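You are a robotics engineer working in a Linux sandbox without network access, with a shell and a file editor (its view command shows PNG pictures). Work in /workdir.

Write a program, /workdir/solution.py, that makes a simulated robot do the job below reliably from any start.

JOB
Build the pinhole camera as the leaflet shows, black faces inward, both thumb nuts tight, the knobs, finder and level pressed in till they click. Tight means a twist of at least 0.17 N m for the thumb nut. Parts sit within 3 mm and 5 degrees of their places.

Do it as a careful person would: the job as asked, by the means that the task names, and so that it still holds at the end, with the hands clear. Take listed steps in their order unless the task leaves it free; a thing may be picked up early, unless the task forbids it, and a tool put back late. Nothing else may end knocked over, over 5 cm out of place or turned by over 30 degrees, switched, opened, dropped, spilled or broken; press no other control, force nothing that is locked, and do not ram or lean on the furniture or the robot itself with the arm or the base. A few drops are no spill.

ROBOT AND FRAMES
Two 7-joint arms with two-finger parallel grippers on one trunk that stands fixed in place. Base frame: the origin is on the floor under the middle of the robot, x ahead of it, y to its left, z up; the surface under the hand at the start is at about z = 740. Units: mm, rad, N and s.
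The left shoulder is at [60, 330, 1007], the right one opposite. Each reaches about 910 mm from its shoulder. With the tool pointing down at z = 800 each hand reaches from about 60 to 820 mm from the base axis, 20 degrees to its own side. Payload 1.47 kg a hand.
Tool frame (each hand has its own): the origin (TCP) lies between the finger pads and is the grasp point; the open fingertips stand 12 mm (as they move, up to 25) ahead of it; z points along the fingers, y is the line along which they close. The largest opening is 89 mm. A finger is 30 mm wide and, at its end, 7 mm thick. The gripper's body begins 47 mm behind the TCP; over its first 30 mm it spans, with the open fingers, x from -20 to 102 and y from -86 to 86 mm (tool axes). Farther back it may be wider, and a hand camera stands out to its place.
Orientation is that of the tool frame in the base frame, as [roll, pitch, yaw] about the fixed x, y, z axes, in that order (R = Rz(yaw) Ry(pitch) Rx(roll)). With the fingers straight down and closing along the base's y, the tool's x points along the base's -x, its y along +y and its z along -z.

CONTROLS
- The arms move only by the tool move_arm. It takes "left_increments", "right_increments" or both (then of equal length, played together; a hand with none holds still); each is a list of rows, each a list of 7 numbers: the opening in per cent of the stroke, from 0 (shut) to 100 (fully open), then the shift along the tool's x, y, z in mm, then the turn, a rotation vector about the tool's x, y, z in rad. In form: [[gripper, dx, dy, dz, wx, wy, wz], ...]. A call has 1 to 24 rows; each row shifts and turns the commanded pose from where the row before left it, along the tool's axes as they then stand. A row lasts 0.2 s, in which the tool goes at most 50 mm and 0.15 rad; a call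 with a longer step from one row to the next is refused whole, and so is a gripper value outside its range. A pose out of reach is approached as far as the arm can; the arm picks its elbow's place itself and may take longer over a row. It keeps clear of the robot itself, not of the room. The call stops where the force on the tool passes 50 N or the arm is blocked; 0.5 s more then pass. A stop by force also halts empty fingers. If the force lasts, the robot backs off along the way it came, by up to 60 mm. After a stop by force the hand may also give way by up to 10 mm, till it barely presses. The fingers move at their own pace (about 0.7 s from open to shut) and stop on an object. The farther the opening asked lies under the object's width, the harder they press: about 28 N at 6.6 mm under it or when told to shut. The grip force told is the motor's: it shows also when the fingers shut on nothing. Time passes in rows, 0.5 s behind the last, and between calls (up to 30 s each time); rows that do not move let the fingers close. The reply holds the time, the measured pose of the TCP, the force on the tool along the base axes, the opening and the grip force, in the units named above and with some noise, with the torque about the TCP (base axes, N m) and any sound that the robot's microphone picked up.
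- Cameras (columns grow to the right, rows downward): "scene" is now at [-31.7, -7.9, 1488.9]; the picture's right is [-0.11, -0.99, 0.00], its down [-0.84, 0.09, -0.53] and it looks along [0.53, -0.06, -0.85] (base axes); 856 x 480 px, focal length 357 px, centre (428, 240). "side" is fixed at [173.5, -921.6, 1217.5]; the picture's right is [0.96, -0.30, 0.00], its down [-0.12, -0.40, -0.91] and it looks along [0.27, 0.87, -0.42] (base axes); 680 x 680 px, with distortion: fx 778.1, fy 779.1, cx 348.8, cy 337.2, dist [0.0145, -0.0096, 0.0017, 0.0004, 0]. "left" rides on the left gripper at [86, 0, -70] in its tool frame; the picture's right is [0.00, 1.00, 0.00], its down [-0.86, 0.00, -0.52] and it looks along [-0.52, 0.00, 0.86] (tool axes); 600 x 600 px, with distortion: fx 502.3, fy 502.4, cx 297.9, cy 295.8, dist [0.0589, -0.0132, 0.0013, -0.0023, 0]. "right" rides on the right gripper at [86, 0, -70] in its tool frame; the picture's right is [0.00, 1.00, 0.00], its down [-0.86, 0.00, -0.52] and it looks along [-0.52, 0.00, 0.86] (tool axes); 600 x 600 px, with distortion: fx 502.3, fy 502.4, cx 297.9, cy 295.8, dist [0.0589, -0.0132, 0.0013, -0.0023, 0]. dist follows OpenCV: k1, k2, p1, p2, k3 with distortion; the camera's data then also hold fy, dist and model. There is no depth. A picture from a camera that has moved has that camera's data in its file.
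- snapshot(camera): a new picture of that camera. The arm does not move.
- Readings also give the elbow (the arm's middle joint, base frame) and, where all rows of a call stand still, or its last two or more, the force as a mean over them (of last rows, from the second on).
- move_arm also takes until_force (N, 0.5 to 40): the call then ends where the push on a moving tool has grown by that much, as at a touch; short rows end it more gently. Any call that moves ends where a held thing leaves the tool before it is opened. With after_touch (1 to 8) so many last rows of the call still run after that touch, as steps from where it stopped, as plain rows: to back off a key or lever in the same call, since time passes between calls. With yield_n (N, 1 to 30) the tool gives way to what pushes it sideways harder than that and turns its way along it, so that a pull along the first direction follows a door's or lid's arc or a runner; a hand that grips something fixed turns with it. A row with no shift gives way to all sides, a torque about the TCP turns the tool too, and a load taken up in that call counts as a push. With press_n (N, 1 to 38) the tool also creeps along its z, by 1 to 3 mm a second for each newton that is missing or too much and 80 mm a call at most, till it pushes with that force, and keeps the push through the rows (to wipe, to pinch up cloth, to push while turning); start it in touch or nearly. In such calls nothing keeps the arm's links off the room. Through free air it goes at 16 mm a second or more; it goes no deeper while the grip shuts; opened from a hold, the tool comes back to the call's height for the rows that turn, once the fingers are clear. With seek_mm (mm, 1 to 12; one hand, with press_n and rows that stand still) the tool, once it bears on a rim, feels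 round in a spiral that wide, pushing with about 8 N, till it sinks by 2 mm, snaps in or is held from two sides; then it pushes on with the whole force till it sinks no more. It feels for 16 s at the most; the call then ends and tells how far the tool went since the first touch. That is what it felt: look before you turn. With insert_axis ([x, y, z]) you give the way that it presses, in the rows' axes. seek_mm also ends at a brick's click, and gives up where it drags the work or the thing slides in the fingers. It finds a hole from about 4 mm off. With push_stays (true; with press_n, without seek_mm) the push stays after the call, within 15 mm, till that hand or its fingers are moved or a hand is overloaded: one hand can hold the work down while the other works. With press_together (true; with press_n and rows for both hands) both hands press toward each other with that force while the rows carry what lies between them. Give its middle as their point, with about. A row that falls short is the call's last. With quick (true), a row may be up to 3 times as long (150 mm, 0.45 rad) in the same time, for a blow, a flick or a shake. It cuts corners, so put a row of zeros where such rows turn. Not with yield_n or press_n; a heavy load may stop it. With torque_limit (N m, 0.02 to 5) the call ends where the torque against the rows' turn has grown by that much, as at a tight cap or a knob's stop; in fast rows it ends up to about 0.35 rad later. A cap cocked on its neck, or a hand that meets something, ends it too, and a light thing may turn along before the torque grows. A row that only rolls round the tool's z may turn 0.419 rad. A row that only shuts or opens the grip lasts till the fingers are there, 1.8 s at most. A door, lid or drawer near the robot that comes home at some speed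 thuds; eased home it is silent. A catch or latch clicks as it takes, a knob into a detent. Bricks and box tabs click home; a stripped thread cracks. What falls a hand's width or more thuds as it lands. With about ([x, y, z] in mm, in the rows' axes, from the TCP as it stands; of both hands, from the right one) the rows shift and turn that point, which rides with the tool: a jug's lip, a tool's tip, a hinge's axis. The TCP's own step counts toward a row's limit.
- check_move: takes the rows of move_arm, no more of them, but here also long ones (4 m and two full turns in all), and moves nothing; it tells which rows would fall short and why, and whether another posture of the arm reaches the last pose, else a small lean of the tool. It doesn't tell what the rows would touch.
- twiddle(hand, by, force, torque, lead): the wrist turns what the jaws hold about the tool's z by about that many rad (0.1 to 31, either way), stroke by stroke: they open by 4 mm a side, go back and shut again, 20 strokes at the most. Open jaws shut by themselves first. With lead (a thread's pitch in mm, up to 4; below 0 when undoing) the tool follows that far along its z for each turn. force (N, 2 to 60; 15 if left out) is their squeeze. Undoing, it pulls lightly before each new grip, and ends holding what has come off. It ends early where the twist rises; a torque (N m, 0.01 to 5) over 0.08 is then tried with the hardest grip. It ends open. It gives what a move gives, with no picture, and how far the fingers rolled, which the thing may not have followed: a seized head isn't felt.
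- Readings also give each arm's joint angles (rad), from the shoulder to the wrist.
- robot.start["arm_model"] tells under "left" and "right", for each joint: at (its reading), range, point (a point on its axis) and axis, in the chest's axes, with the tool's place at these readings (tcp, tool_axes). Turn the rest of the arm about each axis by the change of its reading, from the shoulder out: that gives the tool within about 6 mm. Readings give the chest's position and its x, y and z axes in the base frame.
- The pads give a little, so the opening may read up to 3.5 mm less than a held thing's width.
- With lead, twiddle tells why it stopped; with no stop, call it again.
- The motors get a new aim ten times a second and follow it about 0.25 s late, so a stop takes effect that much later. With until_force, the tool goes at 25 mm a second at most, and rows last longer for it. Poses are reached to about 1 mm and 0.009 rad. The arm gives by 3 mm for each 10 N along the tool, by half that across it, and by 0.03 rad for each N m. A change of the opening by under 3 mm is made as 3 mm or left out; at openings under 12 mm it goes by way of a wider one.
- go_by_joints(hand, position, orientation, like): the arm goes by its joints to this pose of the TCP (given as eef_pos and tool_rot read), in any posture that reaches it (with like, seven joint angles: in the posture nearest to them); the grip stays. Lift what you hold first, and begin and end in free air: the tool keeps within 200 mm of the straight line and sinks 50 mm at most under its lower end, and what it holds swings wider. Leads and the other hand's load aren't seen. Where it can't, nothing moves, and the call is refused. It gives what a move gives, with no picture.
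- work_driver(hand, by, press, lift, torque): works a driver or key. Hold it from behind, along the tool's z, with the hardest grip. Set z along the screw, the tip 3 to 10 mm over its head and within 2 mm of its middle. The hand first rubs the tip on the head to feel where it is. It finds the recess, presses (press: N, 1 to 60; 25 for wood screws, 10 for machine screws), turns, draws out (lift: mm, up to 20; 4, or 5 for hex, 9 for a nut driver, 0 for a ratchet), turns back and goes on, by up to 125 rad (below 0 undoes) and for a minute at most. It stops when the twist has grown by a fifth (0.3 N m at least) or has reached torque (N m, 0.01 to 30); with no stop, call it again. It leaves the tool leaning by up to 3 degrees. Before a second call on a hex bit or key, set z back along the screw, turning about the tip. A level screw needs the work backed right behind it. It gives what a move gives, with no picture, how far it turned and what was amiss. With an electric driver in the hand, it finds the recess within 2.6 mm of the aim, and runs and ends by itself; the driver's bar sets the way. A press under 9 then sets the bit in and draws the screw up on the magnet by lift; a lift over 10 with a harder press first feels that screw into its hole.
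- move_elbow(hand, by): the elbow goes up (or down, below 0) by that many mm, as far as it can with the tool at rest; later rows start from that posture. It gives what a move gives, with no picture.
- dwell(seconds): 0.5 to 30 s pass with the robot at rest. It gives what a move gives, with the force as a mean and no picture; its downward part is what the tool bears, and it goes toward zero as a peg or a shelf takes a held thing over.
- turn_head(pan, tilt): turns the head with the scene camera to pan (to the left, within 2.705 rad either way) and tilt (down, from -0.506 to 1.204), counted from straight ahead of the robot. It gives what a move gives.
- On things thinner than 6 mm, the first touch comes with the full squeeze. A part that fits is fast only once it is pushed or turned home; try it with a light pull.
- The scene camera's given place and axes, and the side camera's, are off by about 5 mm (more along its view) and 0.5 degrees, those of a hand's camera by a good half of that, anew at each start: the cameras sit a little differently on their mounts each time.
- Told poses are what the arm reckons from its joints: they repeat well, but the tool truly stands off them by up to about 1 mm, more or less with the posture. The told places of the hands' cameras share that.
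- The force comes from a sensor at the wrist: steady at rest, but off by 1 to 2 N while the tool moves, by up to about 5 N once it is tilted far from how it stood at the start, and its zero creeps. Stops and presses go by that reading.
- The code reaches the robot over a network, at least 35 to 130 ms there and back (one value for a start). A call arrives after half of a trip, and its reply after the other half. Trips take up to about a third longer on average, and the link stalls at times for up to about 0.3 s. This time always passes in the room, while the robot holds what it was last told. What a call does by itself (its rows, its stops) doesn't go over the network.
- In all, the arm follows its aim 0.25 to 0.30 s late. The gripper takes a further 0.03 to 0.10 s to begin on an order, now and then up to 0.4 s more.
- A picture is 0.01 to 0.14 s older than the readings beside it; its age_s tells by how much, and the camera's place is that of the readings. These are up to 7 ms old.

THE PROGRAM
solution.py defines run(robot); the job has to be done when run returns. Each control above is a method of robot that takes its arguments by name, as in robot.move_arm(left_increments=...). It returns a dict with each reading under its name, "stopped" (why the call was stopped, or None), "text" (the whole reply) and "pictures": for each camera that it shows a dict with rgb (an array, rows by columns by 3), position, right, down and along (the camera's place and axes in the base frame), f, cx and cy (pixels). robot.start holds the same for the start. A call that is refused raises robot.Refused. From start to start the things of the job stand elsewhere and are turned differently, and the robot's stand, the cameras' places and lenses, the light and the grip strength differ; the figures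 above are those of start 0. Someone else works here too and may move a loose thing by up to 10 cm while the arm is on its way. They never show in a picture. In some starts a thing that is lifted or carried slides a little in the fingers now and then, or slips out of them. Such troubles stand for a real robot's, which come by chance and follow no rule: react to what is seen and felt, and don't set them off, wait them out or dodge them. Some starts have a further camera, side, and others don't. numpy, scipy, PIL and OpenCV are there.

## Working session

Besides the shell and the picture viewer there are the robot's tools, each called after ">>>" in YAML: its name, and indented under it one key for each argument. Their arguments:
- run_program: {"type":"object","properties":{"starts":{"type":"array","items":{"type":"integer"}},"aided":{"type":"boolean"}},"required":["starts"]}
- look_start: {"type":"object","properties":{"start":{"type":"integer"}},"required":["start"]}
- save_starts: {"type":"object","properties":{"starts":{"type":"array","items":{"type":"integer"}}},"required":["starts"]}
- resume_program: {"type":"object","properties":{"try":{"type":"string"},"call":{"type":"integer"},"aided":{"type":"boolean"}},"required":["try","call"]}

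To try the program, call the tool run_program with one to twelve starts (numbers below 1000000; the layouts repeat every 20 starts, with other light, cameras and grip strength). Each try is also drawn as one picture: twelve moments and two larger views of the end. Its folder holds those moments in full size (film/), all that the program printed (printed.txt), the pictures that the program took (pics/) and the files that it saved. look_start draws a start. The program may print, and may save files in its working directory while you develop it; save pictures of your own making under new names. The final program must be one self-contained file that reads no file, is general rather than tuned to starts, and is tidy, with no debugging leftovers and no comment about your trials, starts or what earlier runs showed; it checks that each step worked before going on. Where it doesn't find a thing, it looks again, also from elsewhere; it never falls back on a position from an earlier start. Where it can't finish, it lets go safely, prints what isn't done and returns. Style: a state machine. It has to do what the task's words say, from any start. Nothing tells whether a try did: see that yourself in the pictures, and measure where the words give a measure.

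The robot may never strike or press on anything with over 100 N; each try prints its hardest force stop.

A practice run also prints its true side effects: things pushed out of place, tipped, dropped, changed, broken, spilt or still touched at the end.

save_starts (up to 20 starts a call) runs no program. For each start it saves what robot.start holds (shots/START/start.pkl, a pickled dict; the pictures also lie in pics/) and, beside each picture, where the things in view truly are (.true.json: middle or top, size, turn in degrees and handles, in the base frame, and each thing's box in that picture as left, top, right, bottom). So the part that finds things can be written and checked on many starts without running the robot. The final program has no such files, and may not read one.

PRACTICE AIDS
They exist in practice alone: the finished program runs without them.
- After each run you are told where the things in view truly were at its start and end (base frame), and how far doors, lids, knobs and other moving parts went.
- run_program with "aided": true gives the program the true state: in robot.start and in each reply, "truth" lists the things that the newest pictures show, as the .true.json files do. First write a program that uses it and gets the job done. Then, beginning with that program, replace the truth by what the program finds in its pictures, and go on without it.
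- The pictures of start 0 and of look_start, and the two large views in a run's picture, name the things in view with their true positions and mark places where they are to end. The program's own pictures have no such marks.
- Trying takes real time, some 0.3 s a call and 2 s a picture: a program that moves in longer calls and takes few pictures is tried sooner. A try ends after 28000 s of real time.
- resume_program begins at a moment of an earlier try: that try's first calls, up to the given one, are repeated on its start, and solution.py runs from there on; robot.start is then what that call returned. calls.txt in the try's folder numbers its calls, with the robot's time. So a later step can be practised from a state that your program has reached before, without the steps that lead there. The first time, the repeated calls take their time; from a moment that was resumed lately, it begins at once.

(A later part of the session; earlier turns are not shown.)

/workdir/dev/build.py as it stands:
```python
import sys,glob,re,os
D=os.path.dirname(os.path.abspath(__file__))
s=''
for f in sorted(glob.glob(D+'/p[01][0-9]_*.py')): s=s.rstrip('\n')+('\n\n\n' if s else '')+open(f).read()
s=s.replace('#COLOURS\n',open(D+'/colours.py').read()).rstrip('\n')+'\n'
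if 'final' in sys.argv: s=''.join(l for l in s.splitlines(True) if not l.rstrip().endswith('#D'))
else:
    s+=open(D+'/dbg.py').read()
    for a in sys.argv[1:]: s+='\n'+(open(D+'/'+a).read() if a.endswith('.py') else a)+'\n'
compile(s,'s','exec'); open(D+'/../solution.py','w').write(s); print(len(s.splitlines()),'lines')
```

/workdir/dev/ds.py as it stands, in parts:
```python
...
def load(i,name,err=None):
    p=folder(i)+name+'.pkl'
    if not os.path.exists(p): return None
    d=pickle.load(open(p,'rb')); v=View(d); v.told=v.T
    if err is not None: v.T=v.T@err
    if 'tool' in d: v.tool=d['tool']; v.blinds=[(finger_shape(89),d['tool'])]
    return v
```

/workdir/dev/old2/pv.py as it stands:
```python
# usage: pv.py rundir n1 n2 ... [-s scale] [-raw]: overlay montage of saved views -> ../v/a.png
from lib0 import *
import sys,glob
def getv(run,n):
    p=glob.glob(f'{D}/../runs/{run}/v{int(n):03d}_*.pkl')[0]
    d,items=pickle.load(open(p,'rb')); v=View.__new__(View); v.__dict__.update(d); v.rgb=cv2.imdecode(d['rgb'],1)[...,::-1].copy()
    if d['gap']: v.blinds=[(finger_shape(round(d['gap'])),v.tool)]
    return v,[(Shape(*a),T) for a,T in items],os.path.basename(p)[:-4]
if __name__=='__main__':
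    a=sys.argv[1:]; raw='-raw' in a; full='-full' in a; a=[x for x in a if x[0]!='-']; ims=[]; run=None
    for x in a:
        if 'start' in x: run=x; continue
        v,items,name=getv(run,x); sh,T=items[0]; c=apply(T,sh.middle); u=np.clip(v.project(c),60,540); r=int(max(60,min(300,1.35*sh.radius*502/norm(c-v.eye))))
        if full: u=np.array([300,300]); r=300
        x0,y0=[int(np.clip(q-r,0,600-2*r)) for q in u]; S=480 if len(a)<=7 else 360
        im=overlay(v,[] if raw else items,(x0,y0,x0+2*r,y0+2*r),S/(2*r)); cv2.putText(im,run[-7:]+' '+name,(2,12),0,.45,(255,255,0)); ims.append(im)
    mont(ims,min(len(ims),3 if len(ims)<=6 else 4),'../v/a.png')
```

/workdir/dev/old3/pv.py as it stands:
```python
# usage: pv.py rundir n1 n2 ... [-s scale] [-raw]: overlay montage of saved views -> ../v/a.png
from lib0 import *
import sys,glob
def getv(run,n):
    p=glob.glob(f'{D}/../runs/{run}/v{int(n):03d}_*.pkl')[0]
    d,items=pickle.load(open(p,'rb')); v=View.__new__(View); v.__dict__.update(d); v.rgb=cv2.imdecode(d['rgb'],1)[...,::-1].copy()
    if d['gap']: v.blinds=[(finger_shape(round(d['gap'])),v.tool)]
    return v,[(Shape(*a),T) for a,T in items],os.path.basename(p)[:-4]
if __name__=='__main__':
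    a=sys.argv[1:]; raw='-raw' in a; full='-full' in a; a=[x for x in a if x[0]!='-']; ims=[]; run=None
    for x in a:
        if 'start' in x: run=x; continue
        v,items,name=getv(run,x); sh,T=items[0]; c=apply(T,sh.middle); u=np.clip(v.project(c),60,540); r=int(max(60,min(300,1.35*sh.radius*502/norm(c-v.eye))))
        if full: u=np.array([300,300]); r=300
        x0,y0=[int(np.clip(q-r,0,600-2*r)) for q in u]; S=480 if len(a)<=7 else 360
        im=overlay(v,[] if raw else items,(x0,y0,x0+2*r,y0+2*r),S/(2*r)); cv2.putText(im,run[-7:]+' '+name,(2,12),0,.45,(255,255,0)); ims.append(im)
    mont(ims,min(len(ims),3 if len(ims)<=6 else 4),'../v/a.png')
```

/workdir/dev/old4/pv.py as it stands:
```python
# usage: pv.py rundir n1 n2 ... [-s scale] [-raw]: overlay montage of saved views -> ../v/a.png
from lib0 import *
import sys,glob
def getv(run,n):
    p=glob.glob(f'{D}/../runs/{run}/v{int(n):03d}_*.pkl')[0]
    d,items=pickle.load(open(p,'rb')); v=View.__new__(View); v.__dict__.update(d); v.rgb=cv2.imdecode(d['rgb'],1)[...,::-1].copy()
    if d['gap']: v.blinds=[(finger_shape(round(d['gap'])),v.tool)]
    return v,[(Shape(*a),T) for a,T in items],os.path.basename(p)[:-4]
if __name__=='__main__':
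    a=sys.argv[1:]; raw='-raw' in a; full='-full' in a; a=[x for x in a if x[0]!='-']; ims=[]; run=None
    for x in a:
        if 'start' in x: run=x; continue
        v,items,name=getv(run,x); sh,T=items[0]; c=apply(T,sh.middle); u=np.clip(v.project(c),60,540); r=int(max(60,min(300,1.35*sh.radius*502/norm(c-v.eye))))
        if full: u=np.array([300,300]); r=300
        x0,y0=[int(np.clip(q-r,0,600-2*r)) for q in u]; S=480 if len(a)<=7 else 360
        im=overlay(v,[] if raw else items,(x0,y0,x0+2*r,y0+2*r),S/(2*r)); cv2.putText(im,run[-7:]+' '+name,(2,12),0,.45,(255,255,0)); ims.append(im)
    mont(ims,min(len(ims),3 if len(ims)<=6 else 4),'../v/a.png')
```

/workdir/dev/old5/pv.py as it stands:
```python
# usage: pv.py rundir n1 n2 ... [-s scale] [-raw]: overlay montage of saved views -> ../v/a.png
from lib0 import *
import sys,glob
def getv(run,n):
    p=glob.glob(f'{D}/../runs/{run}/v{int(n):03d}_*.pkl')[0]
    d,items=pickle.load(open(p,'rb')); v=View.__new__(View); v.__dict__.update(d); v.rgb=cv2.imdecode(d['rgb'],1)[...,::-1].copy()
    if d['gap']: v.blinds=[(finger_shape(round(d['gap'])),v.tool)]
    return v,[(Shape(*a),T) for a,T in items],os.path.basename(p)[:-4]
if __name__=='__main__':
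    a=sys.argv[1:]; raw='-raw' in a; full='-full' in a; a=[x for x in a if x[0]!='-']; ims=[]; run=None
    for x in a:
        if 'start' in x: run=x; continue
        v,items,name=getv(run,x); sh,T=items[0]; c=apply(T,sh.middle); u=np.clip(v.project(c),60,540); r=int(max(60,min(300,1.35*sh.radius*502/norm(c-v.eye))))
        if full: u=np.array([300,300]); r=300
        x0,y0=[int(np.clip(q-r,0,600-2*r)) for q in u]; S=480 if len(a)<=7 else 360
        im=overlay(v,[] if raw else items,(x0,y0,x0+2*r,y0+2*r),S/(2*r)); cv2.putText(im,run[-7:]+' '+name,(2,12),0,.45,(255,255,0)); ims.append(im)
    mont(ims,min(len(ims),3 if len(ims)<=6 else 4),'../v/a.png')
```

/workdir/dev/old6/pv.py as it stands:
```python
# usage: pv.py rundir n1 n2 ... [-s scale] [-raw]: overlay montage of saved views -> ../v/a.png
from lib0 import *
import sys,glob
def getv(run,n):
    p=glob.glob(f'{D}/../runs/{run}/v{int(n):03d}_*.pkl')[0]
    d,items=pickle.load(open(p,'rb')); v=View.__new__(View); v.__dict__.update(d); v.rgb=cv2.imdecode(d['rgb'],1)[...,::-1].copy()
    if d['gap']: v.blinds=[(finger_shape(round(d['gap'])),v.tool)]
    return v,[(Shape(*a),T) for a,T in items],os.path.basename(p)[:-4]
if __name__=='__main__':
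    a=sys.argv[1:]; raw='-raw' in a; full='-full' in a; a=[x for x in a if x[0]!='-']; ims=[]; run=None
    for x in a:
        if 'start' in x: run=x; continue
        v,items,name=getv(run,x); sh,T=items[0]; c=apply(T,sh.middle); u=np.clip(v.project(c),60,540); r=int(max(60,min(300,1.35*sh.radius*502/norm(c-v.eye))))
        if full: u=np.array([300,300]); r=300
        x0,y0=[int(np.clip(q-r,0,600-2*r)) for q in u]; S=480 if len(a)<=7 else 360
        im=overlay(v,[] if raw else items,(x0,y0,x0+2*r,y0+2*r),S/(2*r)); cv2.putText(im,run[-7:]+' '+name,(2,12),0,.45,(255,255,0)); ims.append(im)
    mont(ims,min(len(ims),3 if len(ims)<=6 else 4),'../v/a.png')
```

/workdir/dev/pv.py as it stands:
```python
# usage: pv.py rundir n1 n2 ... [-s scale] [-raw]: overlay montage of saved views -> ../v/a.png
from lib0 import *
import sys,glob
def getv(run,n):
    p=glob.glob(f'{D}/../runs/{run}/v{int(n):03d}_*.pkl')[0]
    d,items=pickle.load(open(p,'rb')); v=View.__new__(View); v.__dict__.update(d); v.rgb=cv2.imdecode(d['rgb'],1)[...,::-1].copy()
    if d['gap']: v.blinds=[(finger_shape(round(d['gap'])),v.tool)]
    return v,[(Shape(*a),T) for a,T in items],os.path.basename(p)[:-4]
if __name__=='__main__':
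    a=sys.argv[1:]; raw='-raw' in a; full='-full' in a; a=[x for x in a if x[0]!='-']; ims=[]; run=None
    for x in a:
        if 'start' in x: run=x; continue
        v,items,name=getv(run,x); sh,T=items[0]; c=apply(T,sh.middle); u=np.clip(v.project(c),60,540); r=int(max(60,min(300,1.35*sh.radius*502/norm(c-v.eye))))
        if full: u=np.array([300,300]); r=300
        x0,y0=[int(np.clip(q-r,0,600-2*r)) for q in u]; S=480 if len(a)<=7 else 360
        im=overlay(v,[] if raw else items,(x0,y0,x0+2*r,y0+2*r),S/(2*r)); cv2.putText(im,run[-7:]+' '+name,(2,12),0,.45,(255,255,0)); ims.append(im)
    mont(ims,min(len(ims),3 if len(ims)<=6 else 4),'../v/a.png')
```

```bash
cd /workdir/dev; cat p09_plan.py
```

```text
# ---------------------------------------------------------------- planning a pick and a place

BACK_OFF, ROOMY, STEEPEST = 45.0, 5.0, math.radians(62)
GAZE = turn(y=-0.545)


class Grasp:
    """The tool's pose G in a part's frame when the jaws are shut on its width. The grasps of a
    family differ only by a shift."""

    def __init__(self, G, width, cost, family):
        self.G, self.width, self.cost, self.family = G, width, cost, family


def finger_poses(kind, jaw):
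    """The tool's poses for a jaw, with their angles: at some depths past each of its aims, and as
    deep as the table allows under a part that lies on it."""
    y, u, up = jaw.frame[:3, 1], jaw.frame[:3, 0], jaw.frame[:3, 2]
    points, radii = hand_balls(round(jaw.width))
    floors = [(-rest[2] * (k, k, 1), kind.shape.lowest(rest)) for rest in kind.rests if abs(rest[2] @ y) < 0.1
              for k in (BOTH if kind.spin != 1 else (1,))]
    for (a, height), angle in grid(jaw.aims, np.radians(range(-165 if kind.spin == 1 else 0, 181, 15))):
        z = math.sin(angle) * u - math.cos(angle) * up
        G = pose(apply(jaw.frame, (a, 0, height)) - tip_at(jaw.width) * z, np.column_stack([cross(y, z), y, z]))
        deepest = [(far - 1.2 - (apply(G, points) @ down + radii).max()) / (z @ down)
                   for down, far in floors if z @ down > 0.45]
        for depth in [depth for depth in deepest if depth < 21] + [2, 4, 6.5, 9, 12, 16, 21]:
            yield G @ shift(z=depth), angle


def closes(shape, G, width):
    """Whether nothing of a part that is wider than width lies between the fingers."""
    x, y, z = apply(inv(G), shape.points).T
    back = tip_at(width) - z
    return not ((back > 0) & (back < 50) & (np.abs(x) < np.minimum(16, 12 + 0.8 * back))
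                & (np.abs(y) > width / 2 + 0.7)).any()


@functools.lru_cache(maxsize=None)
def grasps(kind):
    """The ways to hold a part. A good one covers much of it, near its middle, and goes deep."""
    found, itself = [], Obstacles([(kind.shape, np.eye(4))])
    for jaw in kind.jaws:
        faces = apply(jaw.frame, [(a, 0, z) for u0, u1, z0, z1 in jaw.faces
                                  for a in np.arange(u0 + 0.5, u1) for z in np.arange(z0 + 0.5, z1)])
        points, radii = hand_balls(round(jaw.width + 4))
        reach, tried = tip_at(jaw.width), set()
        for G, angle in finger_poses(kind, jaw):
            cell, local = (angle, *np.round(G[:3, 3] / 1.5)), apply(inv(G), faces)
            back = reach - local[:, 2]
            held = local[(back > 0.5) & (back < 34) & (np.abs(local[:, 0]) < np.minimum(14, 11 + 0.8 * back))]
            span = math.sqrt(held.var(0).sum()) if len(held) > 8 and cell not in tried else 0.0
            tried.add(cell)
            if span > 1.6 and itself.room(apply(G, points), radii, 1.0) > 0.6 and closes(kind.shape, G, jaw.width):
                lever, deep = norm(cross(kind.shape.middle - G[:3, 3], G[:3, 2])), reach - held[:, 2].min()
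                cost = (jaw.cost + 4 / min(span, 6) + 8 / deep + 0.25 * np.clip(11 - deep, 0, 5)
                        + 0.02 * (lever + deep + max(deep - 20, 0)))
                found += [Grasp(G @ turn(z=roll), jaw.width, cost, (jaw.axis, angle, roll)) for roll in (0, math.pi)]
    return found


def tilts(tools):
    return np.arccos(np.clip(-tools[..., 2, 2], -1, 1))


def room_for(poses, gap, obstacles, enough=ROOMY):
    """The least room that the hand has at poses."""
    points, radii = swept(poses, *hand_balls(round(gap)))
    floor = (points[:, 2] - radii).min() - TABLE
    return floor if floor < 0 else min(3 * floor - 1.5, obstacles.room(points, radii, enough))


def backed(tool, *distances):
    return [tool @ shift(z=-distance) for distance in distances]


class Site:
    """Where a part is taken or let go: its pose, the tool's, the opening, and how much too high."""

    def __init__(self, part, tool, gap, early):
        self.part, self.tool, self.gap, self.early = part, tool, gap, early


def opening(tool, width, obstacles):
    """Ways to come at a part: the opening, no height, and the cost of the tightness."""
    shut = room_for([tool], width, obstacles)
    for spare, cost in ((16, 0.0), (10, 0.4), (6, 1.2)):
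        gap = min(max(width + spare, 13), STROKE)
        room = shut if shut < 1 else min(shut, room_for(backed(tool, 0, 12, 26, BACK_OFF), gap, obstacles))
        if room >= 1:
            yield gap, 0.0, cost + 2.5 * (1 / room - 1 / ROOMY)


def letting_go(tool, width, obstacles, fall):
    """Ways to let a part go: the opening, the height over its seat, and their cost."""
    gap = max(width + 6, 13)
    for early in np.linspace(0, fall, 1 + math.ceil(fall / 2)):
        high = raised(tool, early)
        room = room_for([high], width, obstacles)
        if room >= 0.9:
            room = min(room, room_for([raised(high, 12), raised(high, 30)], width, obstacles),
                       room_for(backed(high, 0, 12, 30), gap, obstacles))
        if room >= 0.9:
            yield gap, early, 0.15 * early + 2 * (1 / room - 1 / ROOMY)
            if room > 2.5:
                return


class Sites:
    """The poses that a part has, or may get if a fall is given, and how the arms can serve them."""

    def __init__(self, poses, solids, fall=None, costs=0.0, steepest=STEEPEST):
        self.poses, self.obstacles, self.fall, self.costs = np.array(poses), Obstacles(solids), fall, costs
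        self.steepest, self.strains, self.ways = steepest, {}, {}

    def leaning(self, grasp):
        tools = self.poses @ grasp.G
        askew = np.abs(tools[:, 2, 1])
        fair = (tilts(tools) < self.steepest) & (askew < (0.3 if self.fall is not None or len(self.poses) > 4 else 0.55))
        flat = np.maximum(tilts(tools @ GAZE) - 0.8, 0) * (self.fall is not None)
        return np.where(fair, 2.5 * tilts(tools) ** 2 + 4 * flat ** 2 + 6 * askew + self.costs, np.inf)

    def strain(self, arm, grasp):
        """For each pose, how awkward the arm stands; the same for all grasps of a family."""
        if (arm, grasp.family) not in self.strains:
            self.strains[arm, grasp.family] = costs = self.leaning(grasp)
            fair = np.flatnonzero(np.isfinite(costs))
            tools = self.poses[fair] @ grasp.G
            Q, strain = arm.chain.solve(np.concatenate([tools, raised(tools, 90)]), arm.q)
            for k, q, cost in zip(fair, Q, strain.reshape(2, -1).max(0)):
                free = np.isfinite(cost) and self.obstacles.room(*arm.chain.forearm(q)) > 10
                costs[k] += cost + 0.1 * abs(q[6] - arm.q[6]) if free else np.inf
        return self.strains[arm, grasp.family]

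    def way(self, grasp, k):
        if (grasp, k) not in self.ways:
            tool = self.poses[k] @ grasp.G
            ways = (opening(tool, grasp.width, self.obstacles) if self.fall is None
                    else letting_go(tool, grasp.width, self.obstacles, self.fall))
            self.ways[grasp, k] = min(((cost, Site(self.poses[k], tool, gap, early)) for gap, early, cost in ways),
                                      key=lambda way: way[0], default=(np.inf, None))
        return self.ways[grasp, k]

    def best(self, arm, grasp):
        """The cheapest site for an arm and a grasp, after its cost."""
        strain, best = self.strain(arm, grasp), (np.inf, None)
        for k in np.argsort(strain):
            if strain[k] >= best[0] - 0.1:
                break
            cost, site = self.way(grasp, k)
            best = (cost + strain[k], site) if cost + strain[k] < best[0] else best
        return best


class Plan:
    def __init__(self, arm, grasp, pick, place, cost):
        self.arm, self.grasp, self.pick, self.place, self.cost, self.then = arm, grasp, pick, place, cost, None
        self.sort = arm, grasp.family, *np.round(pick.tool[:3, 0]), *np.round(place.tool[:3, 0])


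def plans(kind, picks, places, arms):
    """Ways to take a part from one of picks to one of places, the cheapest first.

    arms maps each arm to the cost of using it.
    """
    bounds = [(grasp.cost + extra + picks.strain(arm, grasp).min() + places.strain(arm, grasp).min(), arm, grasp)
              for grasp in grasps(kind) if np.isfinite(picks.leaning(grasp).min(initial=np.inf)
                                                       + places.leaning(grasp).min(initial=np.inf))
              for arm, extra in arms.items()]
    waiting = []
    for bound, arm, grasp in sorted(bounds, key=lambda item: item[0]) + [(np.inf, None, None)]:
        waiting.sort(key=lambda plan: plan.cost)
        while waiting and waiting[0].cost < bound + 0.3:
            yield waiting.pop(0)
        if not np.isfinite(bound):
            return
        first, pick = picks.best(arm, grasp)
        second, place = places.best(arm, grasp) if pick else (np.inf, None)
        if place:
            waiting.append(Plan(arm, grasp, pick, place, grasp.cost + arms[arm] + first + second))


def squared(kind, T):
    """A round part's pose spun about its axis so that its y is level."""
    if kind.spin or abs(T[2, 2]) > 0.995:
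        return T
    return T @ turn(z=math.atan2(T[2, 1], T[2, 0]))


def alike(kind, T):
    return [squared(kind, T) @ likeness for likeness in kind.likenesses()]


def free_spots(kind, bench, solids):
    """Three places on the table with room for a part, the handiest first, each with its cost."""
    places = np.array([(x, y, TABLE + 10) for x, y in grid(range(280, 700, 20), range(-460, 461, 20))])
    room = np.min([shape.distance(apply(inv(T), places)) for shape, T in solids]
                  + [margin_in(bench.table, places[:, :2])], 0) - kind.shape.radius
    worth = np.minimum(room, 50) - 0.08 * np.linalg.norm((places[:, :2] - (470, 0)) * (1.5, 0.6), axis=1)
    spots = []
    for k in np.argsort(-worth):
        if len(spots) < 3 and all(norm(places[k] - spot) > 90 for spot, _ in spots):
            spots.append((places[k], 0.03 * (worth.max() - worth[k])))
    return spots


def rests_from(kind, T):
    """The ways in which a part may be put down: those of its kind, and as it lay at pose T."""
    ups = np.array(alike(kind, T))[:, 2, :3]
    lay = max(kind.rests, key=lambda rest: (ups @ rest[2]).max())
    return [rest for rest in kind.stands if not np.allclose(rest, lay)] + [lay]


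def stages(kind, rests, bench, solids):
    """Free places on the table where a part may be put down to be taken anew."""
    obstacles, poses, costs = Obstacles(solids), [], []
    for (spot, cost), rest, yaw in grid(free_spots(kind, bench, solids), rests, np.arange(12) * math.pi / 6):
        spins = (0, math.pi) if kind.spin != 1 and abs(rest[2, 2]) < 0.5 else (0,)
        for R in (rot(yaw * UP) @ rest @ rot(spin * UP) for spin in spins):
            T = pose((*(spot - R @ kind.shape.middle)[:2], TABLE + kind.shape.lowest(R)), R)
            points = apply(T, kind.shape.points[::3])
            if obstacles.room(points, np.zeros(len(points))) > 12:
                poses.append(T)
                costs.append(cost)
    fall = 5.0 if kind.name in ("level", "thumb nut") else 1.0
    return Sites(np.reshape(poses, (-1, 4, 4)), solids, fall, np.array(costs))


def leading_on(kind, stops, goals, arms, limit=np.inf):
    """Adds to the cost of each of stops that of the way on to goals, which must be under limit."""
    again, onward = Sites(stops.poses, stops.obstacles.solids), np.full(len(stops.poses), np.inf)
    for goal in goals:
        for plan in itertools.islice(plans(kind, again, goal, arms), 150):
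            costs = plan.cost - again.best(plan.arm, plan.grasp)[0] + again.strain(plan.arm, plan.grasp)
            for k in np.flatnonzero(costs < np.minimum(onward - 0.5, plan.cost + 3)):
                onward[k] = min(onward[k], costs[k] + again.way(plan.grasp, k)[0])
            if plan.cost > min(limit, onward.min() + 3):
                break
    stops.costs = stops.costs + np.where(onward < limit, onward, np.inf)
    return stops


def servings(kind, sites, arm):
    """The cheaper ways for an arm to serve one of sites: cost, grasp and site, none much like another."""
    ways = {}
    for grasp in sorted(grasps(kind), key=lambda grasp: grasp.cost):
        key = grasp.family, *np.round(apply(grasp.G, (0, 0, tip_at(grasp.width))) / 16)
        if key not in ways and np.isfinite(sites.leaning(grasp).min()):
            cost, site = sites.best(arm, grasp)
            if site:
                ways[key] = cost + grasp.cost, grasp, site
    return sorted(ways.values(), key=lambda way: way[0])[:40]


def meeting(kind, giver, give, taker, take):
    """A pose in the air for a part in which both arms hold it easily, or None."""
    across = unit(give.G[:3, 2] - take.G[:3, 2] - (give.G - take.G)[:3, 3] / 250)
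    other = unit(cross(across, np.eye(3)[np.abs(across).argmin()]))
    frame = pose(kind.shape.middle, np.column_stack([other, across, cross(other, across)]))
    poses = np.array([shift(450, 0, TABLE + 230) @ turn(z=yaw + math.pi * (giver.side > 0)) @ turn(y=pitch) @ inv(frame)
                      for yaw, pitch in grid((0, -0.5, 0.5), np.arange(12) * math.pi / 6)])
    costs = sum(arm.chain.solve(poses @ grasp.G, arm.q)[1] + tilts(poses @ grasp.G) ** 2
                for arm, grasp in ((giver, give), (taker, take)))
    return poses[costs.argmin()] if costs.min() < 8 else None


def handovers(kind, picks, seats, arms):
    """Plans by which one hand takes a part and gives it to the other, which goes on by plan.then."""
    pairs = [(first[0] + second[0], giver, first, taker, second) for giver, taker in itertools.permutations(arms)
             for first, second in grid(servings(kind, picks, giver), servings(kind, seats, taker))]
    for cost, giver, (_, give, pick), taker, (_, take, seat) in sorted(pairs, key=lambda pair: pair[0])[:1500]:
        hand = Obstacles([(hand_shape(round(give.width + 12)), give.G)])
        if hand.room(*swept(backed(take.G, 0, BACK_OFF), *hand_balls(round(take.width + 16)))) > 12:
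            part = meeting(kind, giver, give, taker, take)
            if part is not None:
                plan = Plan(giver, give, pick, Site(part, part @ give.G, give.width + 12, 0.0), cost)
                plan.then = Plan(taker, take, Site(part, part @ take.G, take.width + 16, 0.0), seat, cost)
                yield plan
```

```bash
cd /workdir/dev; export OMP_NUM_THREADS=1; grep -a "^== \(insert\|align\)" /workdir/runs/034_start56/log.txt | awk '$4>468{print $2,$4,$6}' | tr '\n' ';' | cut -c1-900; echo; ls /workdir/runs/034_start56/film; python pv.py 034_start56 99 164 79 -full -raw
```

```text
align 519 1636;insert 522 1640;insert 532 1652;insert 535 1655;insert 538 1659;insert 542 1663;insert 552 1674;insert 555 1677;insert 558 1681;insert 561 1684;insert 571 1695;insert 575 1700;insert 578 1704;insert 581 1707;align 630 1771;insert 633 1774;insert 647 1794;insert 649 1796;insert 653 1801;insert 656 1805;insert 667 1817;insert 670 1820;insert 673 1824;insert 676 1828;insert 686 1839;insert 689 1842;insert 692 1846;insert 695 1850;align 802 1976;insert 806 1981;insert 810 1986;insert 813 1989;insert 816 1993;insert 819 1997;insert 823 2001;insert 826 2005;insert 829 2009;insert 832 2012;insert 836 2017;insert 839 2021;insert 843 2025;insert 846 2029;align 948 2148;insert 951 2150;align 978 2185;insert 983 2190;

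00_469s.png
01_521s.png
02_610s.png
03_679s.png
04_866s.png
05_1024s.png
06_1205s.png
07_1336s.png
08_1561s.png
09_1733s.png
10_2023s.png
11_2204s.png
```

View /workdir/v/a.png

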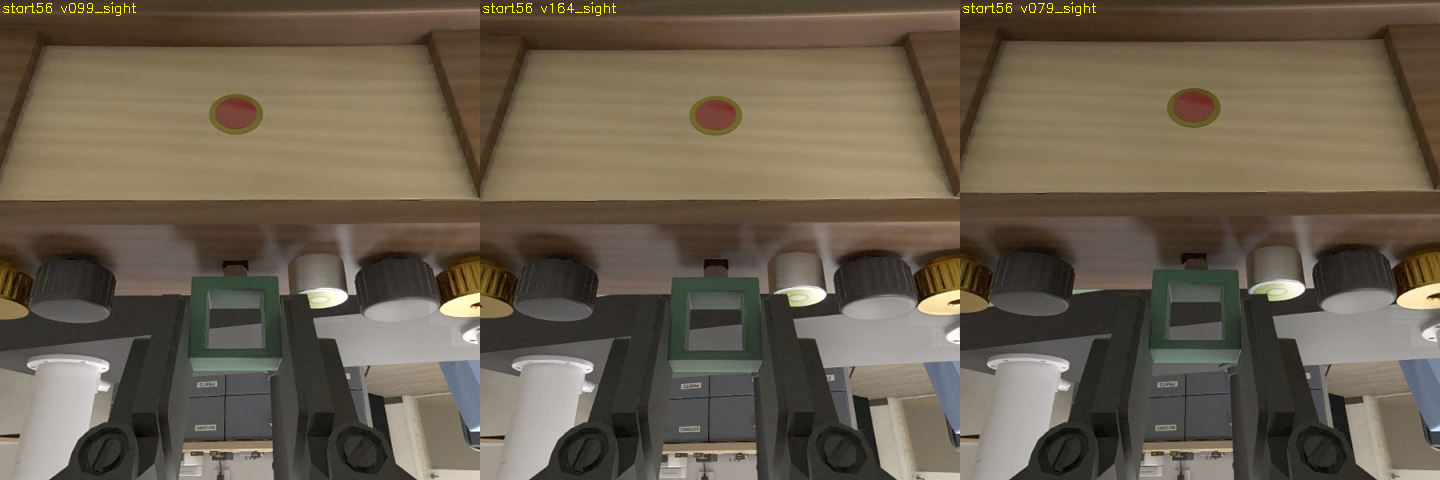

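```bash
cd /workdir/runs; for r in 0[12]*; do [ -f $r/log.txt ] && grep -aq "step 17" $r/log.txt && { echo -n "$r: "; awk '/^CHECKPOINT/{on=($3==17)} on' $r/log.txt | grep -aE "^(plan|lowered|touch|pressed|SOUND|TROUBLE)" | sed 's/^lowered \([^ ]*\).*/h\1/; s/^plan finder//; s/^pressed \([^ ]*\).*/p\1/; s/SOUND heard//' | tr '\n' ' ' | cut -c1-420; echo; }; done; awk '$1>1078 && $1<1100' 034_start56/calls.txt | tr '\n' ';'; awk '$1>975 && $1<990' 034_start56/calls.txt | tr '\n' ';'
```

```text
022_start5:   right 8.61 tip [0.0 -4.6 19.6] tilts 44.89 45.00 gap 43 early 0.00 TROUBLE approach the right arm was stopped on its way  STAGE right 1.70 tip [0.0 7.0 13.0] tilts 0.06 0.00 gap 43 early 0.00 h-0.12   right 6.56 tip [0.0 0.5 23.7] tilts 30.00 60.00 gap 43 early 2.00 h2.14 touch -1.13 p-8.03 touch -0.83 p-8.33 TROUBLE verify the finder isn't seen on its seat   right 6.58 tip [0.0 -7.6 15.6] tilts 45.00 45.00 gap 43 

023_start5:  STAGE right 1.68 tip [0.0 7.0 13.0] tilts 0.06 0.00 gap 44 early 0.00 h-0.14   right 6.85 tip [0.0 0.5 23.7] tilts 29.99 60.00 gap 44 early 2.00 h2.14 touch 1.37  snap p-0.03 

026_start53:   left 8.00 tip [0.0 -7.6 15.6] tilts 45.03 45.00 gap 44 early 2.00 h2.56 touch 1.87  snap p0.07 

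026_start54:  STAGE right 13.28 tip [0.0 1.8 24.7] tilts 30.00 30.00 gap 34 early 1.00 h-0.67   right 6.57 tip [0.0 -5.0 15.3] tilts 59.95 30.00 gap 44 early 2.00 h2.28 touch 1.77  snap p0.17 

026_start55:   right 7.20 tip [0.0 -5.0 15.3] tilts 60.04 30.00 gap 44 early 2.00 h2.52 touch 1.27  snap p-0.23 

026_start58: TROUBLE make_plan no way to take the finder TROUBLE make_plan no way to take the finder TROUBLE make_plan no way to take the finder TROUBLE make_plan no way to take the finder TROUBLE make_plan no way to take the finder TROUBLE make_plan no way to take the finder TROUBLE make_plan no way to take the finder TROUBLE make_plan no way to take the finder TROUBLE make_plan no way to take the finder 

026_start59: TROUBLE make_plan no way to take the finder TROUBLE make_plan no way to take the finder TROUBLE make_plan no way to take the finder TROUBLE make_plan no way to take the finder TROUBLE make_plan no way to take the finder TROUBLE make_plan no way to take the finder TROUBLE make_plan no way to take the finder TROUBLE make_plan no way to take the finder TROUBLE make_plan no way to take the finder 

026_start60:   right 8.01 tip [0.0 -7.6 15.6] tilts 45.06 45.00 gap 44 early 2.00 h1.97 touch 1.27  snap p-0.03 

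026_start62:   left 7.46 tip [0.0 -5.0 15.3] tilts 59.95 30.00 gap 44 early 2.00 TROUBLE grip the part has slipped out of the fingers   right 6.64 tip [0.0 -5.0 15.3] tilts 60.00 30.00 gap 44 early 2.00 h1.86 touch 1.37  snap p-0.33 

1079 1755.0 s check_move;1080 1758.5 s move_arm;1081 1758.6 s check_move;1082 1758.6 s snapshot;1083 1759.7 s move_arm;1084 1761.9 s move_arm;1085 1763.1 s move_arm;1086 1765.0 s move_arm;1087 1765.1 s check_move;1088 1768.3 s move_arm;1089 1771.3 s move_arm;1090 1771.3 s snapshot;1091 1773.2 s move_arm;1092 1774.4 s move_arm;1093 1774.4 s snapshot;1094 1777.0 s move_arm;1095 1778.0 s move_arm;1096 1778.0 s snapshot;1097 1778.6 s check_move;1098 1780.2 s move_arm;1099 1780.2 s snapshot;976 1629.9 s check_move;977 1633.1 s move_arm;978 1636.0 s move_arm;979 1636.1 s snapshot;980 1638.8 s move_arm;981 1640.0 s move_arm;982 1640.0 s snapshot;983 1642.5 s move_arm;984 1643.5 s move_arm;985 1643.5 s snapshot;986 1643.9 s check_move;987 1645.5 s move_arm;988 1645.5 s snapshot;989 1647.1 s move_arm;
```

```bash
cd /workdir/dev; export OMP_NUM_THREADS=1; cat > /tmp/probe3.py <<'E'
def run(robot):
    r=robot.start
    R=Rotation.from_euler('xyz',r['right_tool_rot']).as_matrix()
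    print('start',r['right_eef_pos'],r['right_tool_rot'],r['right_finger_gap'],r['right_ft_force'],r['right_moment'],r['right_joint angles'],r['right_elbow'])
    d=(R.T@np.array([0,0,-1.0])).tolist()
    for k in range(9):
        r=robot.move_arm(right_increments=[[0,*d,0,0,0],[0,0,0,0,0,0,0],[0,0,0,0,0,0,0]])
        print(k,r['right_eef_pos'],r['right_ft_force'],r['right_moment'],r['stopped'])
        if abs(r['right_ft_force'][2])>12: break
    robot.snapshot(camera='right'); robot.snapshot(camera='scene')
    try: robot.snapshot(camera='side')
    except robot.Refused: pass
    robot.snapshot(camera='left')
E
python build.py "$(cat /tmp/probe3.py)"
```

```text
2854 lines
```

>>> resume_program:
  try: "034_start56"
  call: 982

```text
start 56: the program ran to its end; ended at 1649 s after 11 calls; force stops 0; side effects: pc finder is still touched; picture: runs/035_start56/film.png
truly, at the start (base frame, mm): camera base middle [527.0, -121.0, 790.0], turned -100.0 degrees; end block middle [733.0, 171.0, 775.0], turned 102.0 degrees; light baffle middle [451.0, 337.0, 778.0], turned -7.0 degrees; film roller middle [480.0, -410.0, 790.0], turned -90.0 degrees; end block middle [751.0, -394.0, 775.0], turned -123.0 degrees; light baffle middle [441.0, 258.0, 778.0], turned -7.0 degrees; film roller middle [480.0, -470.0, 790.0], turned -90.0 degrees; film roll middle [471.0, 28.0, 772.0], turned 36.0 degrees; empty spool middle [428.0, 148.0, 794.0], turned -97.0 degrees; front panel middle [630.0, 45.0, 775.0], turned -179.0 degrees; window panel middle [599.0, 274.0, 779.0], turned -97.0 degrees; pinhole plate middle [507.0, 139.0, 778.0], turned -97.0 degrees; sliding shutter middle [581.0, 130.0, 792.0], turned -97.0 degrees; top plate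 middle [622.0, -375.0, 772.0], turned -90.0 degrees; thumb nut middle [403.0, -301.0, 747.0], turned 36.0 degrees; thumb nut middle [351.0, -170.0, 747.0], turned 97.0 degrees
truly, at the end (base frame, mm): camera base middle [517.0, -121.0, 790.0], turned -108.0 degrees; end block middle [542.0, -45.0, 789.0], turned 72.0 degrees; end block middle [492.0, -197.0, 789.0], turned -108.0 degrees; front panel middle [493.0, -114.0, 789.0], turned -108.0 degrees; window panel middle [541.0, -130.0, 789.0], turned 72.0 degrees; sliding shutter middle [580.0, 131.0, 792.0], turned -97.0 degrees; top plate middle [517.0, -121.0, 828.0], turned -108.0 degrees; thumb nut middle [492.0, -197.0, 839.0], turned 139.0 degrees; thumb nut middle [542.0, -45.0, 839.0], turned -43.0 degrees; winding knob middle [500.0, -172.0, 832.0], turned -126.0 degrees; winding knob middle [534.0, -71.0, 832.0], turned -66.0 degrees; frame finder middle [515.0, -121.0, 848.0], turned -109.0 degrees; bubble level middle [508.0, -147.0, 835.0], turned 174.0 degrees; fittings holder middle [555.0, -375.0, 758.0], turned -90.0 degrees; camera leaflet middle [851.0, -104.0, 873.0], turned -92.0 degrees; panel holder middle [513.0, 234.0, 751.0], turned -97.0 degrees
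start [531.0, -126.4, 880.4] [3.138, 0.52, -0.323] 28.0 [-0.2, -0.4, -0.6] [0.07, 0.0, -0.04] [2.691, -0.88, -2.079, 1.487, -0.349, 1.536, 0.956] [298.1, -394.2, 1174.0]
0 [531.0, -126.4, 880.4] [-0.6, -0.9, 2.1] [0.08, 0.08, -0.02] None
1 [531.1, -126.4, 880.4] [-1.1, -1.3, 4.1] [0.07, 0.13, -0.01] None
2 [531.2, -126.3, 880.3] [-1.5, -1.8, 6.2] [0.07, 0.18, 0.0] None
3 [531.3, -126.3, 880.3] [-1.6, -2.4, 8.1] [0.07, 0.26, 0.01] None
4 [531.3, -126.3, 880.3] [-0.9, -2.5, 9.8] [0.06, 0.23, 0.01] None
5 [531.8, -126.3, 880.0] [-1.2, -3.0, 11.8] [0.07, 0.26, 0.01] None
6 [532.0, -126.2, 879.9] [-1.2, -3.4, 13.5] [0.08, 0.29, 0.01] None
```

```bash
cd /workdir; python - <<'E'
import json,glob,collections
S=collections.defaultdict(collections.Counter)
for f in glob.glob('shots/*/pics/*.true.json')+glob.glob('runs/03[3-5]*/pics/*.true.json'):
    for t in json.load(open(f))['things']:
        S[t['name']][(tuple(t['size']),t['tilt'],tuple(t['foot_top_z']),t['centre'][2])]+=1
for n,c in S.items():
    if any(k in n for k in ('finder','level','knob','nut')): print(n,c.most_common(8))
E
ls runs/035_start56/pics | head; cd dev; cat p04_view.py
```

```text
thumb nut [(((25.0, 25.0, 14.0), 0, (740.0, 754.0), 747.0), 272), (((25.0, 25.0, 14.0), 0, (758.0, 772.0), 765.0), 40), (((25.0, 25.0, 14.0), 49, (734.0, 768.0), 751.0), 8)]
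1046_right.json
1046_right.png
1055_right.json
1055_right.png
1056_scene.json
1056_scene.png
1057_side.json
1057_side.png
1058_left.json
1058_left.png
# ---------------------------------------------------------------- pictures and edge fitting

LINEAR = ((np.arange(256) / 255) ** 2.2).astype(np.float32)


class View:
    """One picture with its camera's pose; blinds are (shape, pose) that hide things in it."""

    def __init__(self, picture):
        self.rgb = np.asarray(picture["rgb"])
        axes = np.column_stack([picture["right"], picture["down"], picture["along"]])
        self.T, self.tool = pose(picture["position"], Rotation.from_matrix(axes).as_matrix()), None
        self.focal = np.array([picture["f"], picture.get("fy", picture["f"])], float)
        self.centre = np.array([picture["cx"], picture["cy"]], float)
        self.dist = np.asarray(picture.get("dist", np.zeros(5)), float)
        self.size = np.array(self.rgb.shape[1::-1])
        self.blinds = []

    @property
    def eye(self):
        return self.T[:3, 3]

    def tones(self):
        """The picture in linear light, smoothed a little and scaled to a middle of one."""
        smooth = cv2.GaussianBlur(LINEAR[self.rgb], (0, 0), 0.7)
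        return smooth / max(0.03, np.median(smooth[::8, ::8, 1]))

    def ridges(self):
        """For eight directions, how clear an edge with that normal is near each pixel (0 to 255)."""
        gx, gy = (cv2.Sobel(self.tones, -1, *order, scale=1 / 8) for order in ((1, 0), (0, 1)))
        xx, xy, yy = ((a * b).sum(2) for a, b in ((gx, gx), (gx, gy), (gy, gy)))
        scale = 50 / (self.tones.mean(2) + 0.06) ** 0.7
        slopes = [scale * np.sqrt(np.abs(c * c * xx + 2 * c * s * xy + s * s * yy))
                  for c, s in ((math.cos(k * math.pi / 8), math.sin(k * math.pi / 8)) for k in range(8))]
        clear = (np.maximum(slopes[k] - 1.3 * slopes[k - 4] - 1, 0) for k in range(8))
        return np.array([cv2.blur(cv2.dilate((255 * c / (c + 4)).astype(np.uint8), None), (3, 3)) for c in clear])

    def bend(self, x, y):
        k1, k2, p1, p2, k3 = self.dist
        r2 = np.minimum(x * x + y * y, 2.0)
        k = 1 + r2 * (k1 + r2 * (k2 + r2 * k3))
        return (x * k + 2 * p1 * x * y + p2 * (r2 + 2 * x * x),
                y * k + p1 * (r2 + 2 * y * y) + 2 * p2 * x * y)

    def project(self, P):
        C = (np.asarray(P, float) - self.eye) @ self.T[:3, :3]
        depth = np.maximum(C[..., 2], 1.0)
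        return np.stack(self.bend(C[..., 0] / depth, C[..., 1] / depth), -1) * self.focal + self.centre

    def rays(self, pixels):
        goal = (np.asarray(pixels, float) - self.centre) / self.focal
        q = goal.copy()
        for _ in range(4):
            q += goal - np.stack(self.bend(q[..., 0], q[..., 1]), -1)
        return np.concatenate([q, np.ones_like(q[..., :1])], -1) @ self.T[:3, :3].T

    def on_level(self, pixels, z):
        rays = self.rays(pixels)
        return self.eye + rays * ((z - self.eye[2]) / np.minimum(rays[..., 2], -1e-3))[..., None]

    def within(self, pixels, margin=4):
        return ((pixels >= margin) & (pixels < self.size - margin)).all(-1)

    def sees(self, P, solids=(), grow=0.0):
        """Which points lie in the picture with nothing of solids or the blinds before them."""
        seen = self.within(self.project(P))
        rays = P - self.eye
        reach = 1 - 0.5 / np.linalg.norm(rays, axis=1)
        for group, margin in ((solids, grow), (self.blinds, 0.0)):
            for shape, T in group:
                eye = (self.eye - T[:3, 3]) @ T[:3, :3]
                seen &= shape.cast(eye, rays @ T[:3, :3], margin - 0.03)[0] > reach
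        return seen

    def outline(self, shape, T, others=()):
        """The visible edge samples of a shape at pose T: points and tangents in its frame."""
        P, D = shape.edges(apply(inv(T), self.eye))
        W = apply(T, P)
        seen = self.sees(W, [(shape, T)])
        seen[seen] = self.sees(W[seen], others, 0.4)
        seen &= np.abs((unit(W - self.eye) * (D @ T[:3, :3].T)).sum(1)) < 0.985
        return P[seen], D[seen]

    def normals(self, W, D):
        """Pixels of world points and the unit normals there of edges that run along D."""
        pixels = self.project(W)
        along = unit(self.project(W + 0.2 * D) - pixels)
        return pixels, np.stack([-along[..., 1], along[..., 0]], -1)

    def steps(self, pixels, normals, reach):
        """Colour steps across each edge: the offsets and strengths of the four clearest."""
        s = np.arange(-reach - 2, reach + 3, dtype=np.float32)
        along = np.stack([normals[:, 1], -normals[:, 0]], -1)
        profile = 0
        for side in (-1.3, 0.0, 1.3):
            at = ((pixels + side * along)[:, None] + s[:, None] * normals[:, None]).astype(np.float32)
            profile = profile + cv2.remap(self.tones, at, None, cv2.INTER_CUBIC,
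                                          borderMode=cv2.BORDER_REPLICATE) / 3
        slope = np.linalg.norm(profile[:, 2:] - profile[:, :-2], axis=2) / 2
        before, here, after = slope[:, :-2], slope[:, 1:-1], slope[:, 2:]
        peak = (here >= before) & (here > after)
        offset = s[2:-2] + 0.5 * (before - after) / np.minimum(before - 2 * here + after, -1e-6)
        strength = np.where(peak, 50 * here / (np.abs(profile[:, 2:-2].mean(2)) + 0.06) ** 0.7, 0)
        best = np.argsort(-strength, 1)[:, :4]
        return np.take_along_axis(offset, best, 1), np.take_along_axis(strength, best, 1)


class Track:
    """A shape's edge samples in one view, with the steps found near them."""

    def __init__(self, view, shape, T, others, reach):
        self.view = view
        self.P, D = view.outline(shape, T, others)
        if len(self.P):
            self.pixels, self.normals = view.normals(apply(T, self.P), D @ T[:3, :3].T)
            self.offsets, self.strengths = view.steps(self.pixels, self.normals, reach)

    def lengths(self):
        """How much of the picture's edges each sample stands for."""
        crowd = cKDTree(self.pixels).query(self.pixels, 12, distance_upper_bound=10)[0]
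        return 1 / np.exp(-crowd ** 2 / 25).sum(1)

    def match(self, T, width):
        """World points, misses in pixels, weights, and how a miss grows with a point's shift."""
        view, W = self.view, apply(T, self.P)
        moved = ((view.project(W) - self.pixels) * self.normals).sum(1)
        misses = moved[:, None] - self.offsets
        clear = np.clip((self.strengths - EDGE_NOISE) / (2 * EDGE_NOISE), 0, 1)
        clear = clear * np.sqrt(self.strengths / (self.strengths.max(1, keepdims=True) + 1e-6))
        weights = clear / (1 + (misses / width) ** 2) ** 2
        pick = (np.arange(len(W)), weights.argmax(1))
        C = (W - view.eye) @ view.T[:3, :3]
        g = self.normals * view.focal / C[:, 2:]
        g = np.column_stack([g, -(g * C[:, :2]).sum(1) / C[:, 2]]) @ view.T[:3, :3].T
        return W, misses[pick], weights[pick], g


EDGE_NOISE = 2.2
COARSE, FINE = (12, 7, 4, 3), (5, 3)


def snapped(shape, T, view, span, others=(), axes=((1, 0, 0), (0, 1, 0)), count=33):
    """How well a pose's edges lie on the picture's at the best shift along two axes, and that pose."""
    P, D = view.outline(shape, T, others)
    if len(P) < 10:
        return 0.0, T
    few = slice(None, None, 1 + len(P) // 150)
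    W = apply(T, P[few])
    normals = view.normals(W, D[few] @ T[:3, :3].T)[1]
    directions = np.rint(np.arctan2(normals[:, 1], normals[:, 0]) * 8 / math.pi).astype(int) % 8
    steps = np.linspace(-span, span, count)
    shifts = np.array(list(itertools.product(steps, steps))) @ np.asarray(axes, float)
    u, v = np.clip(np.rint(view.project(W + shifts[:, None])), 0, view.size - 1).astype(int).T
    scores = view.ridges[directions[:, None], v, u].mean(0) - 10 * (shifts ** 2).sum(1) / span ** 2
    return scores.max(), pose(shifts[scores.argmax()]) @ T


def snap(*arguments):
    return snapped(*arguments)[1]


def twist(step, frame, about):
    """The world motion for a step (shift, turn) along the axes of frame about a point."""
    R = rot(frame @ step[3:])
    return pose(about - R @ about + frame @ step[:3], R)


def fit(shape, T, views, freedom, frame=np.eye(3), about=None, others=(), reaches=FINE):
    """Fits a shape's pose to the edges in views.

    freedom holds the spreads allowed for shifts along and turns about the axes of frame.
    Returns the pose, the share of its edges that the pictures bear out, and the evidence for it:
    the length of the edges seen less that of those missed, with edges that overlap counted once.
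    """
    about = apply(T, shape.middle) if about is None else about
    stiffness = 1 / np.maximum(np.asarray(freedom, float), 1e-6) ** 2
    start, total, tracks = T, np.zeros(6), []
    for reach in reaches:
        tracks = [t for t in (Track(v, shape, T, others, reach) for v in views) if len(t.P)]
        if not tracks:
            return start, 0.0, 0
        for width in (0.7 * reach, 0.45 * reach, 0.3 * reach):
            H, b = np.diag(stiffness), stiffness * total
            for track in tracks:
                W, miss, weight, g = track.match(T, width)
                J = np.hstack([g @ frame, cross(W - about - frame @ total[:3], g) @ frame])
                weight = weight / (0.5 * width) ** 2 / 3
                H, b = H + (J.T * weight) @ J, b + J.T @ (weight * miss)
            total = total - np.linalg.solve(H, b)
            T = twist(total, frame, about) @ start
    weights = np.concatenate([t.match(T, 1.5)[2] for t in tracks])
    return T, float(weights.mean()), float((weights - 0.3) @ np.concatenate([t.lengths() for t in tracks]))


def calibrate(shape, T, views, mount, offsets):
    """Fits how a hand's camera sits on its mount to views of a thing that stands on the table.

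    offsets are the shifts of the camera that lay the thing roughly on its picture in each view.
    Returns the camera's pose in the tool frame, the thing's pose and the share of edges borne out.
    """
    spreads = [3.5] * 3 + [0.006] * 3 + [10, 10, 0.4, 0.002, 0.002, 0.06] + [0.4] * 3 * len(views)
    stiffness = 1 / np.array(spreads) ** 2
    start, about, total = T, T[:3, 3], np.concatenate([np.zeros(12), *offsets])
    for view, offset in zip(views, offsets):
        view.T = pose(offset) @ view.tool @ mount
    for reach in (9, 7) + FINE:
        tracks = [(k, Track(view, shape, T, (), reach)) for k, view in enumerate(views)]
        tracks = [(k, track) for k, track in tracks if len(track.P)]
        for width in (0.7 * reach, 0.45 * reach, 0.3 * reach):
            H, b = np.diag(stiffness), stiffness * total
            for k, track in tracks:
                W, miss, weight, g = track.match(T, width)
                R, J = track.view.T[:3, :3], np.zeros((len(W), len(spreads)))
                J[:, :6] = -np.hstack([g @ R, cross(W - track.view.eye, g) @ R])
                J[:, 6:12] = np.hstack([g, cross(W - about, g)])
                J[:, 12 + 3 * k:15 + 3 * k] = -g
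                weight = weight / (0.5 * width) ** 2 / 3
                H, b = H + (J.T * weight) @ J, b + J.T @ (weight * miss)
            total = total - np.linalg.solve(H, b)
            error, T = pose(total[:3], rot(total[3:6])), twist(total[6:12], np.eye(3), about) @ start
            for view, offset in zip(views, total[12:].reshape(-1, 3)):
                view.T = pose(offset) @ view.tool @ mount @ error
    return mount @ error, T, float(np.mean([t.match(T, 1.5)[2].mean() for _, t in tracks] or 0.0))
```

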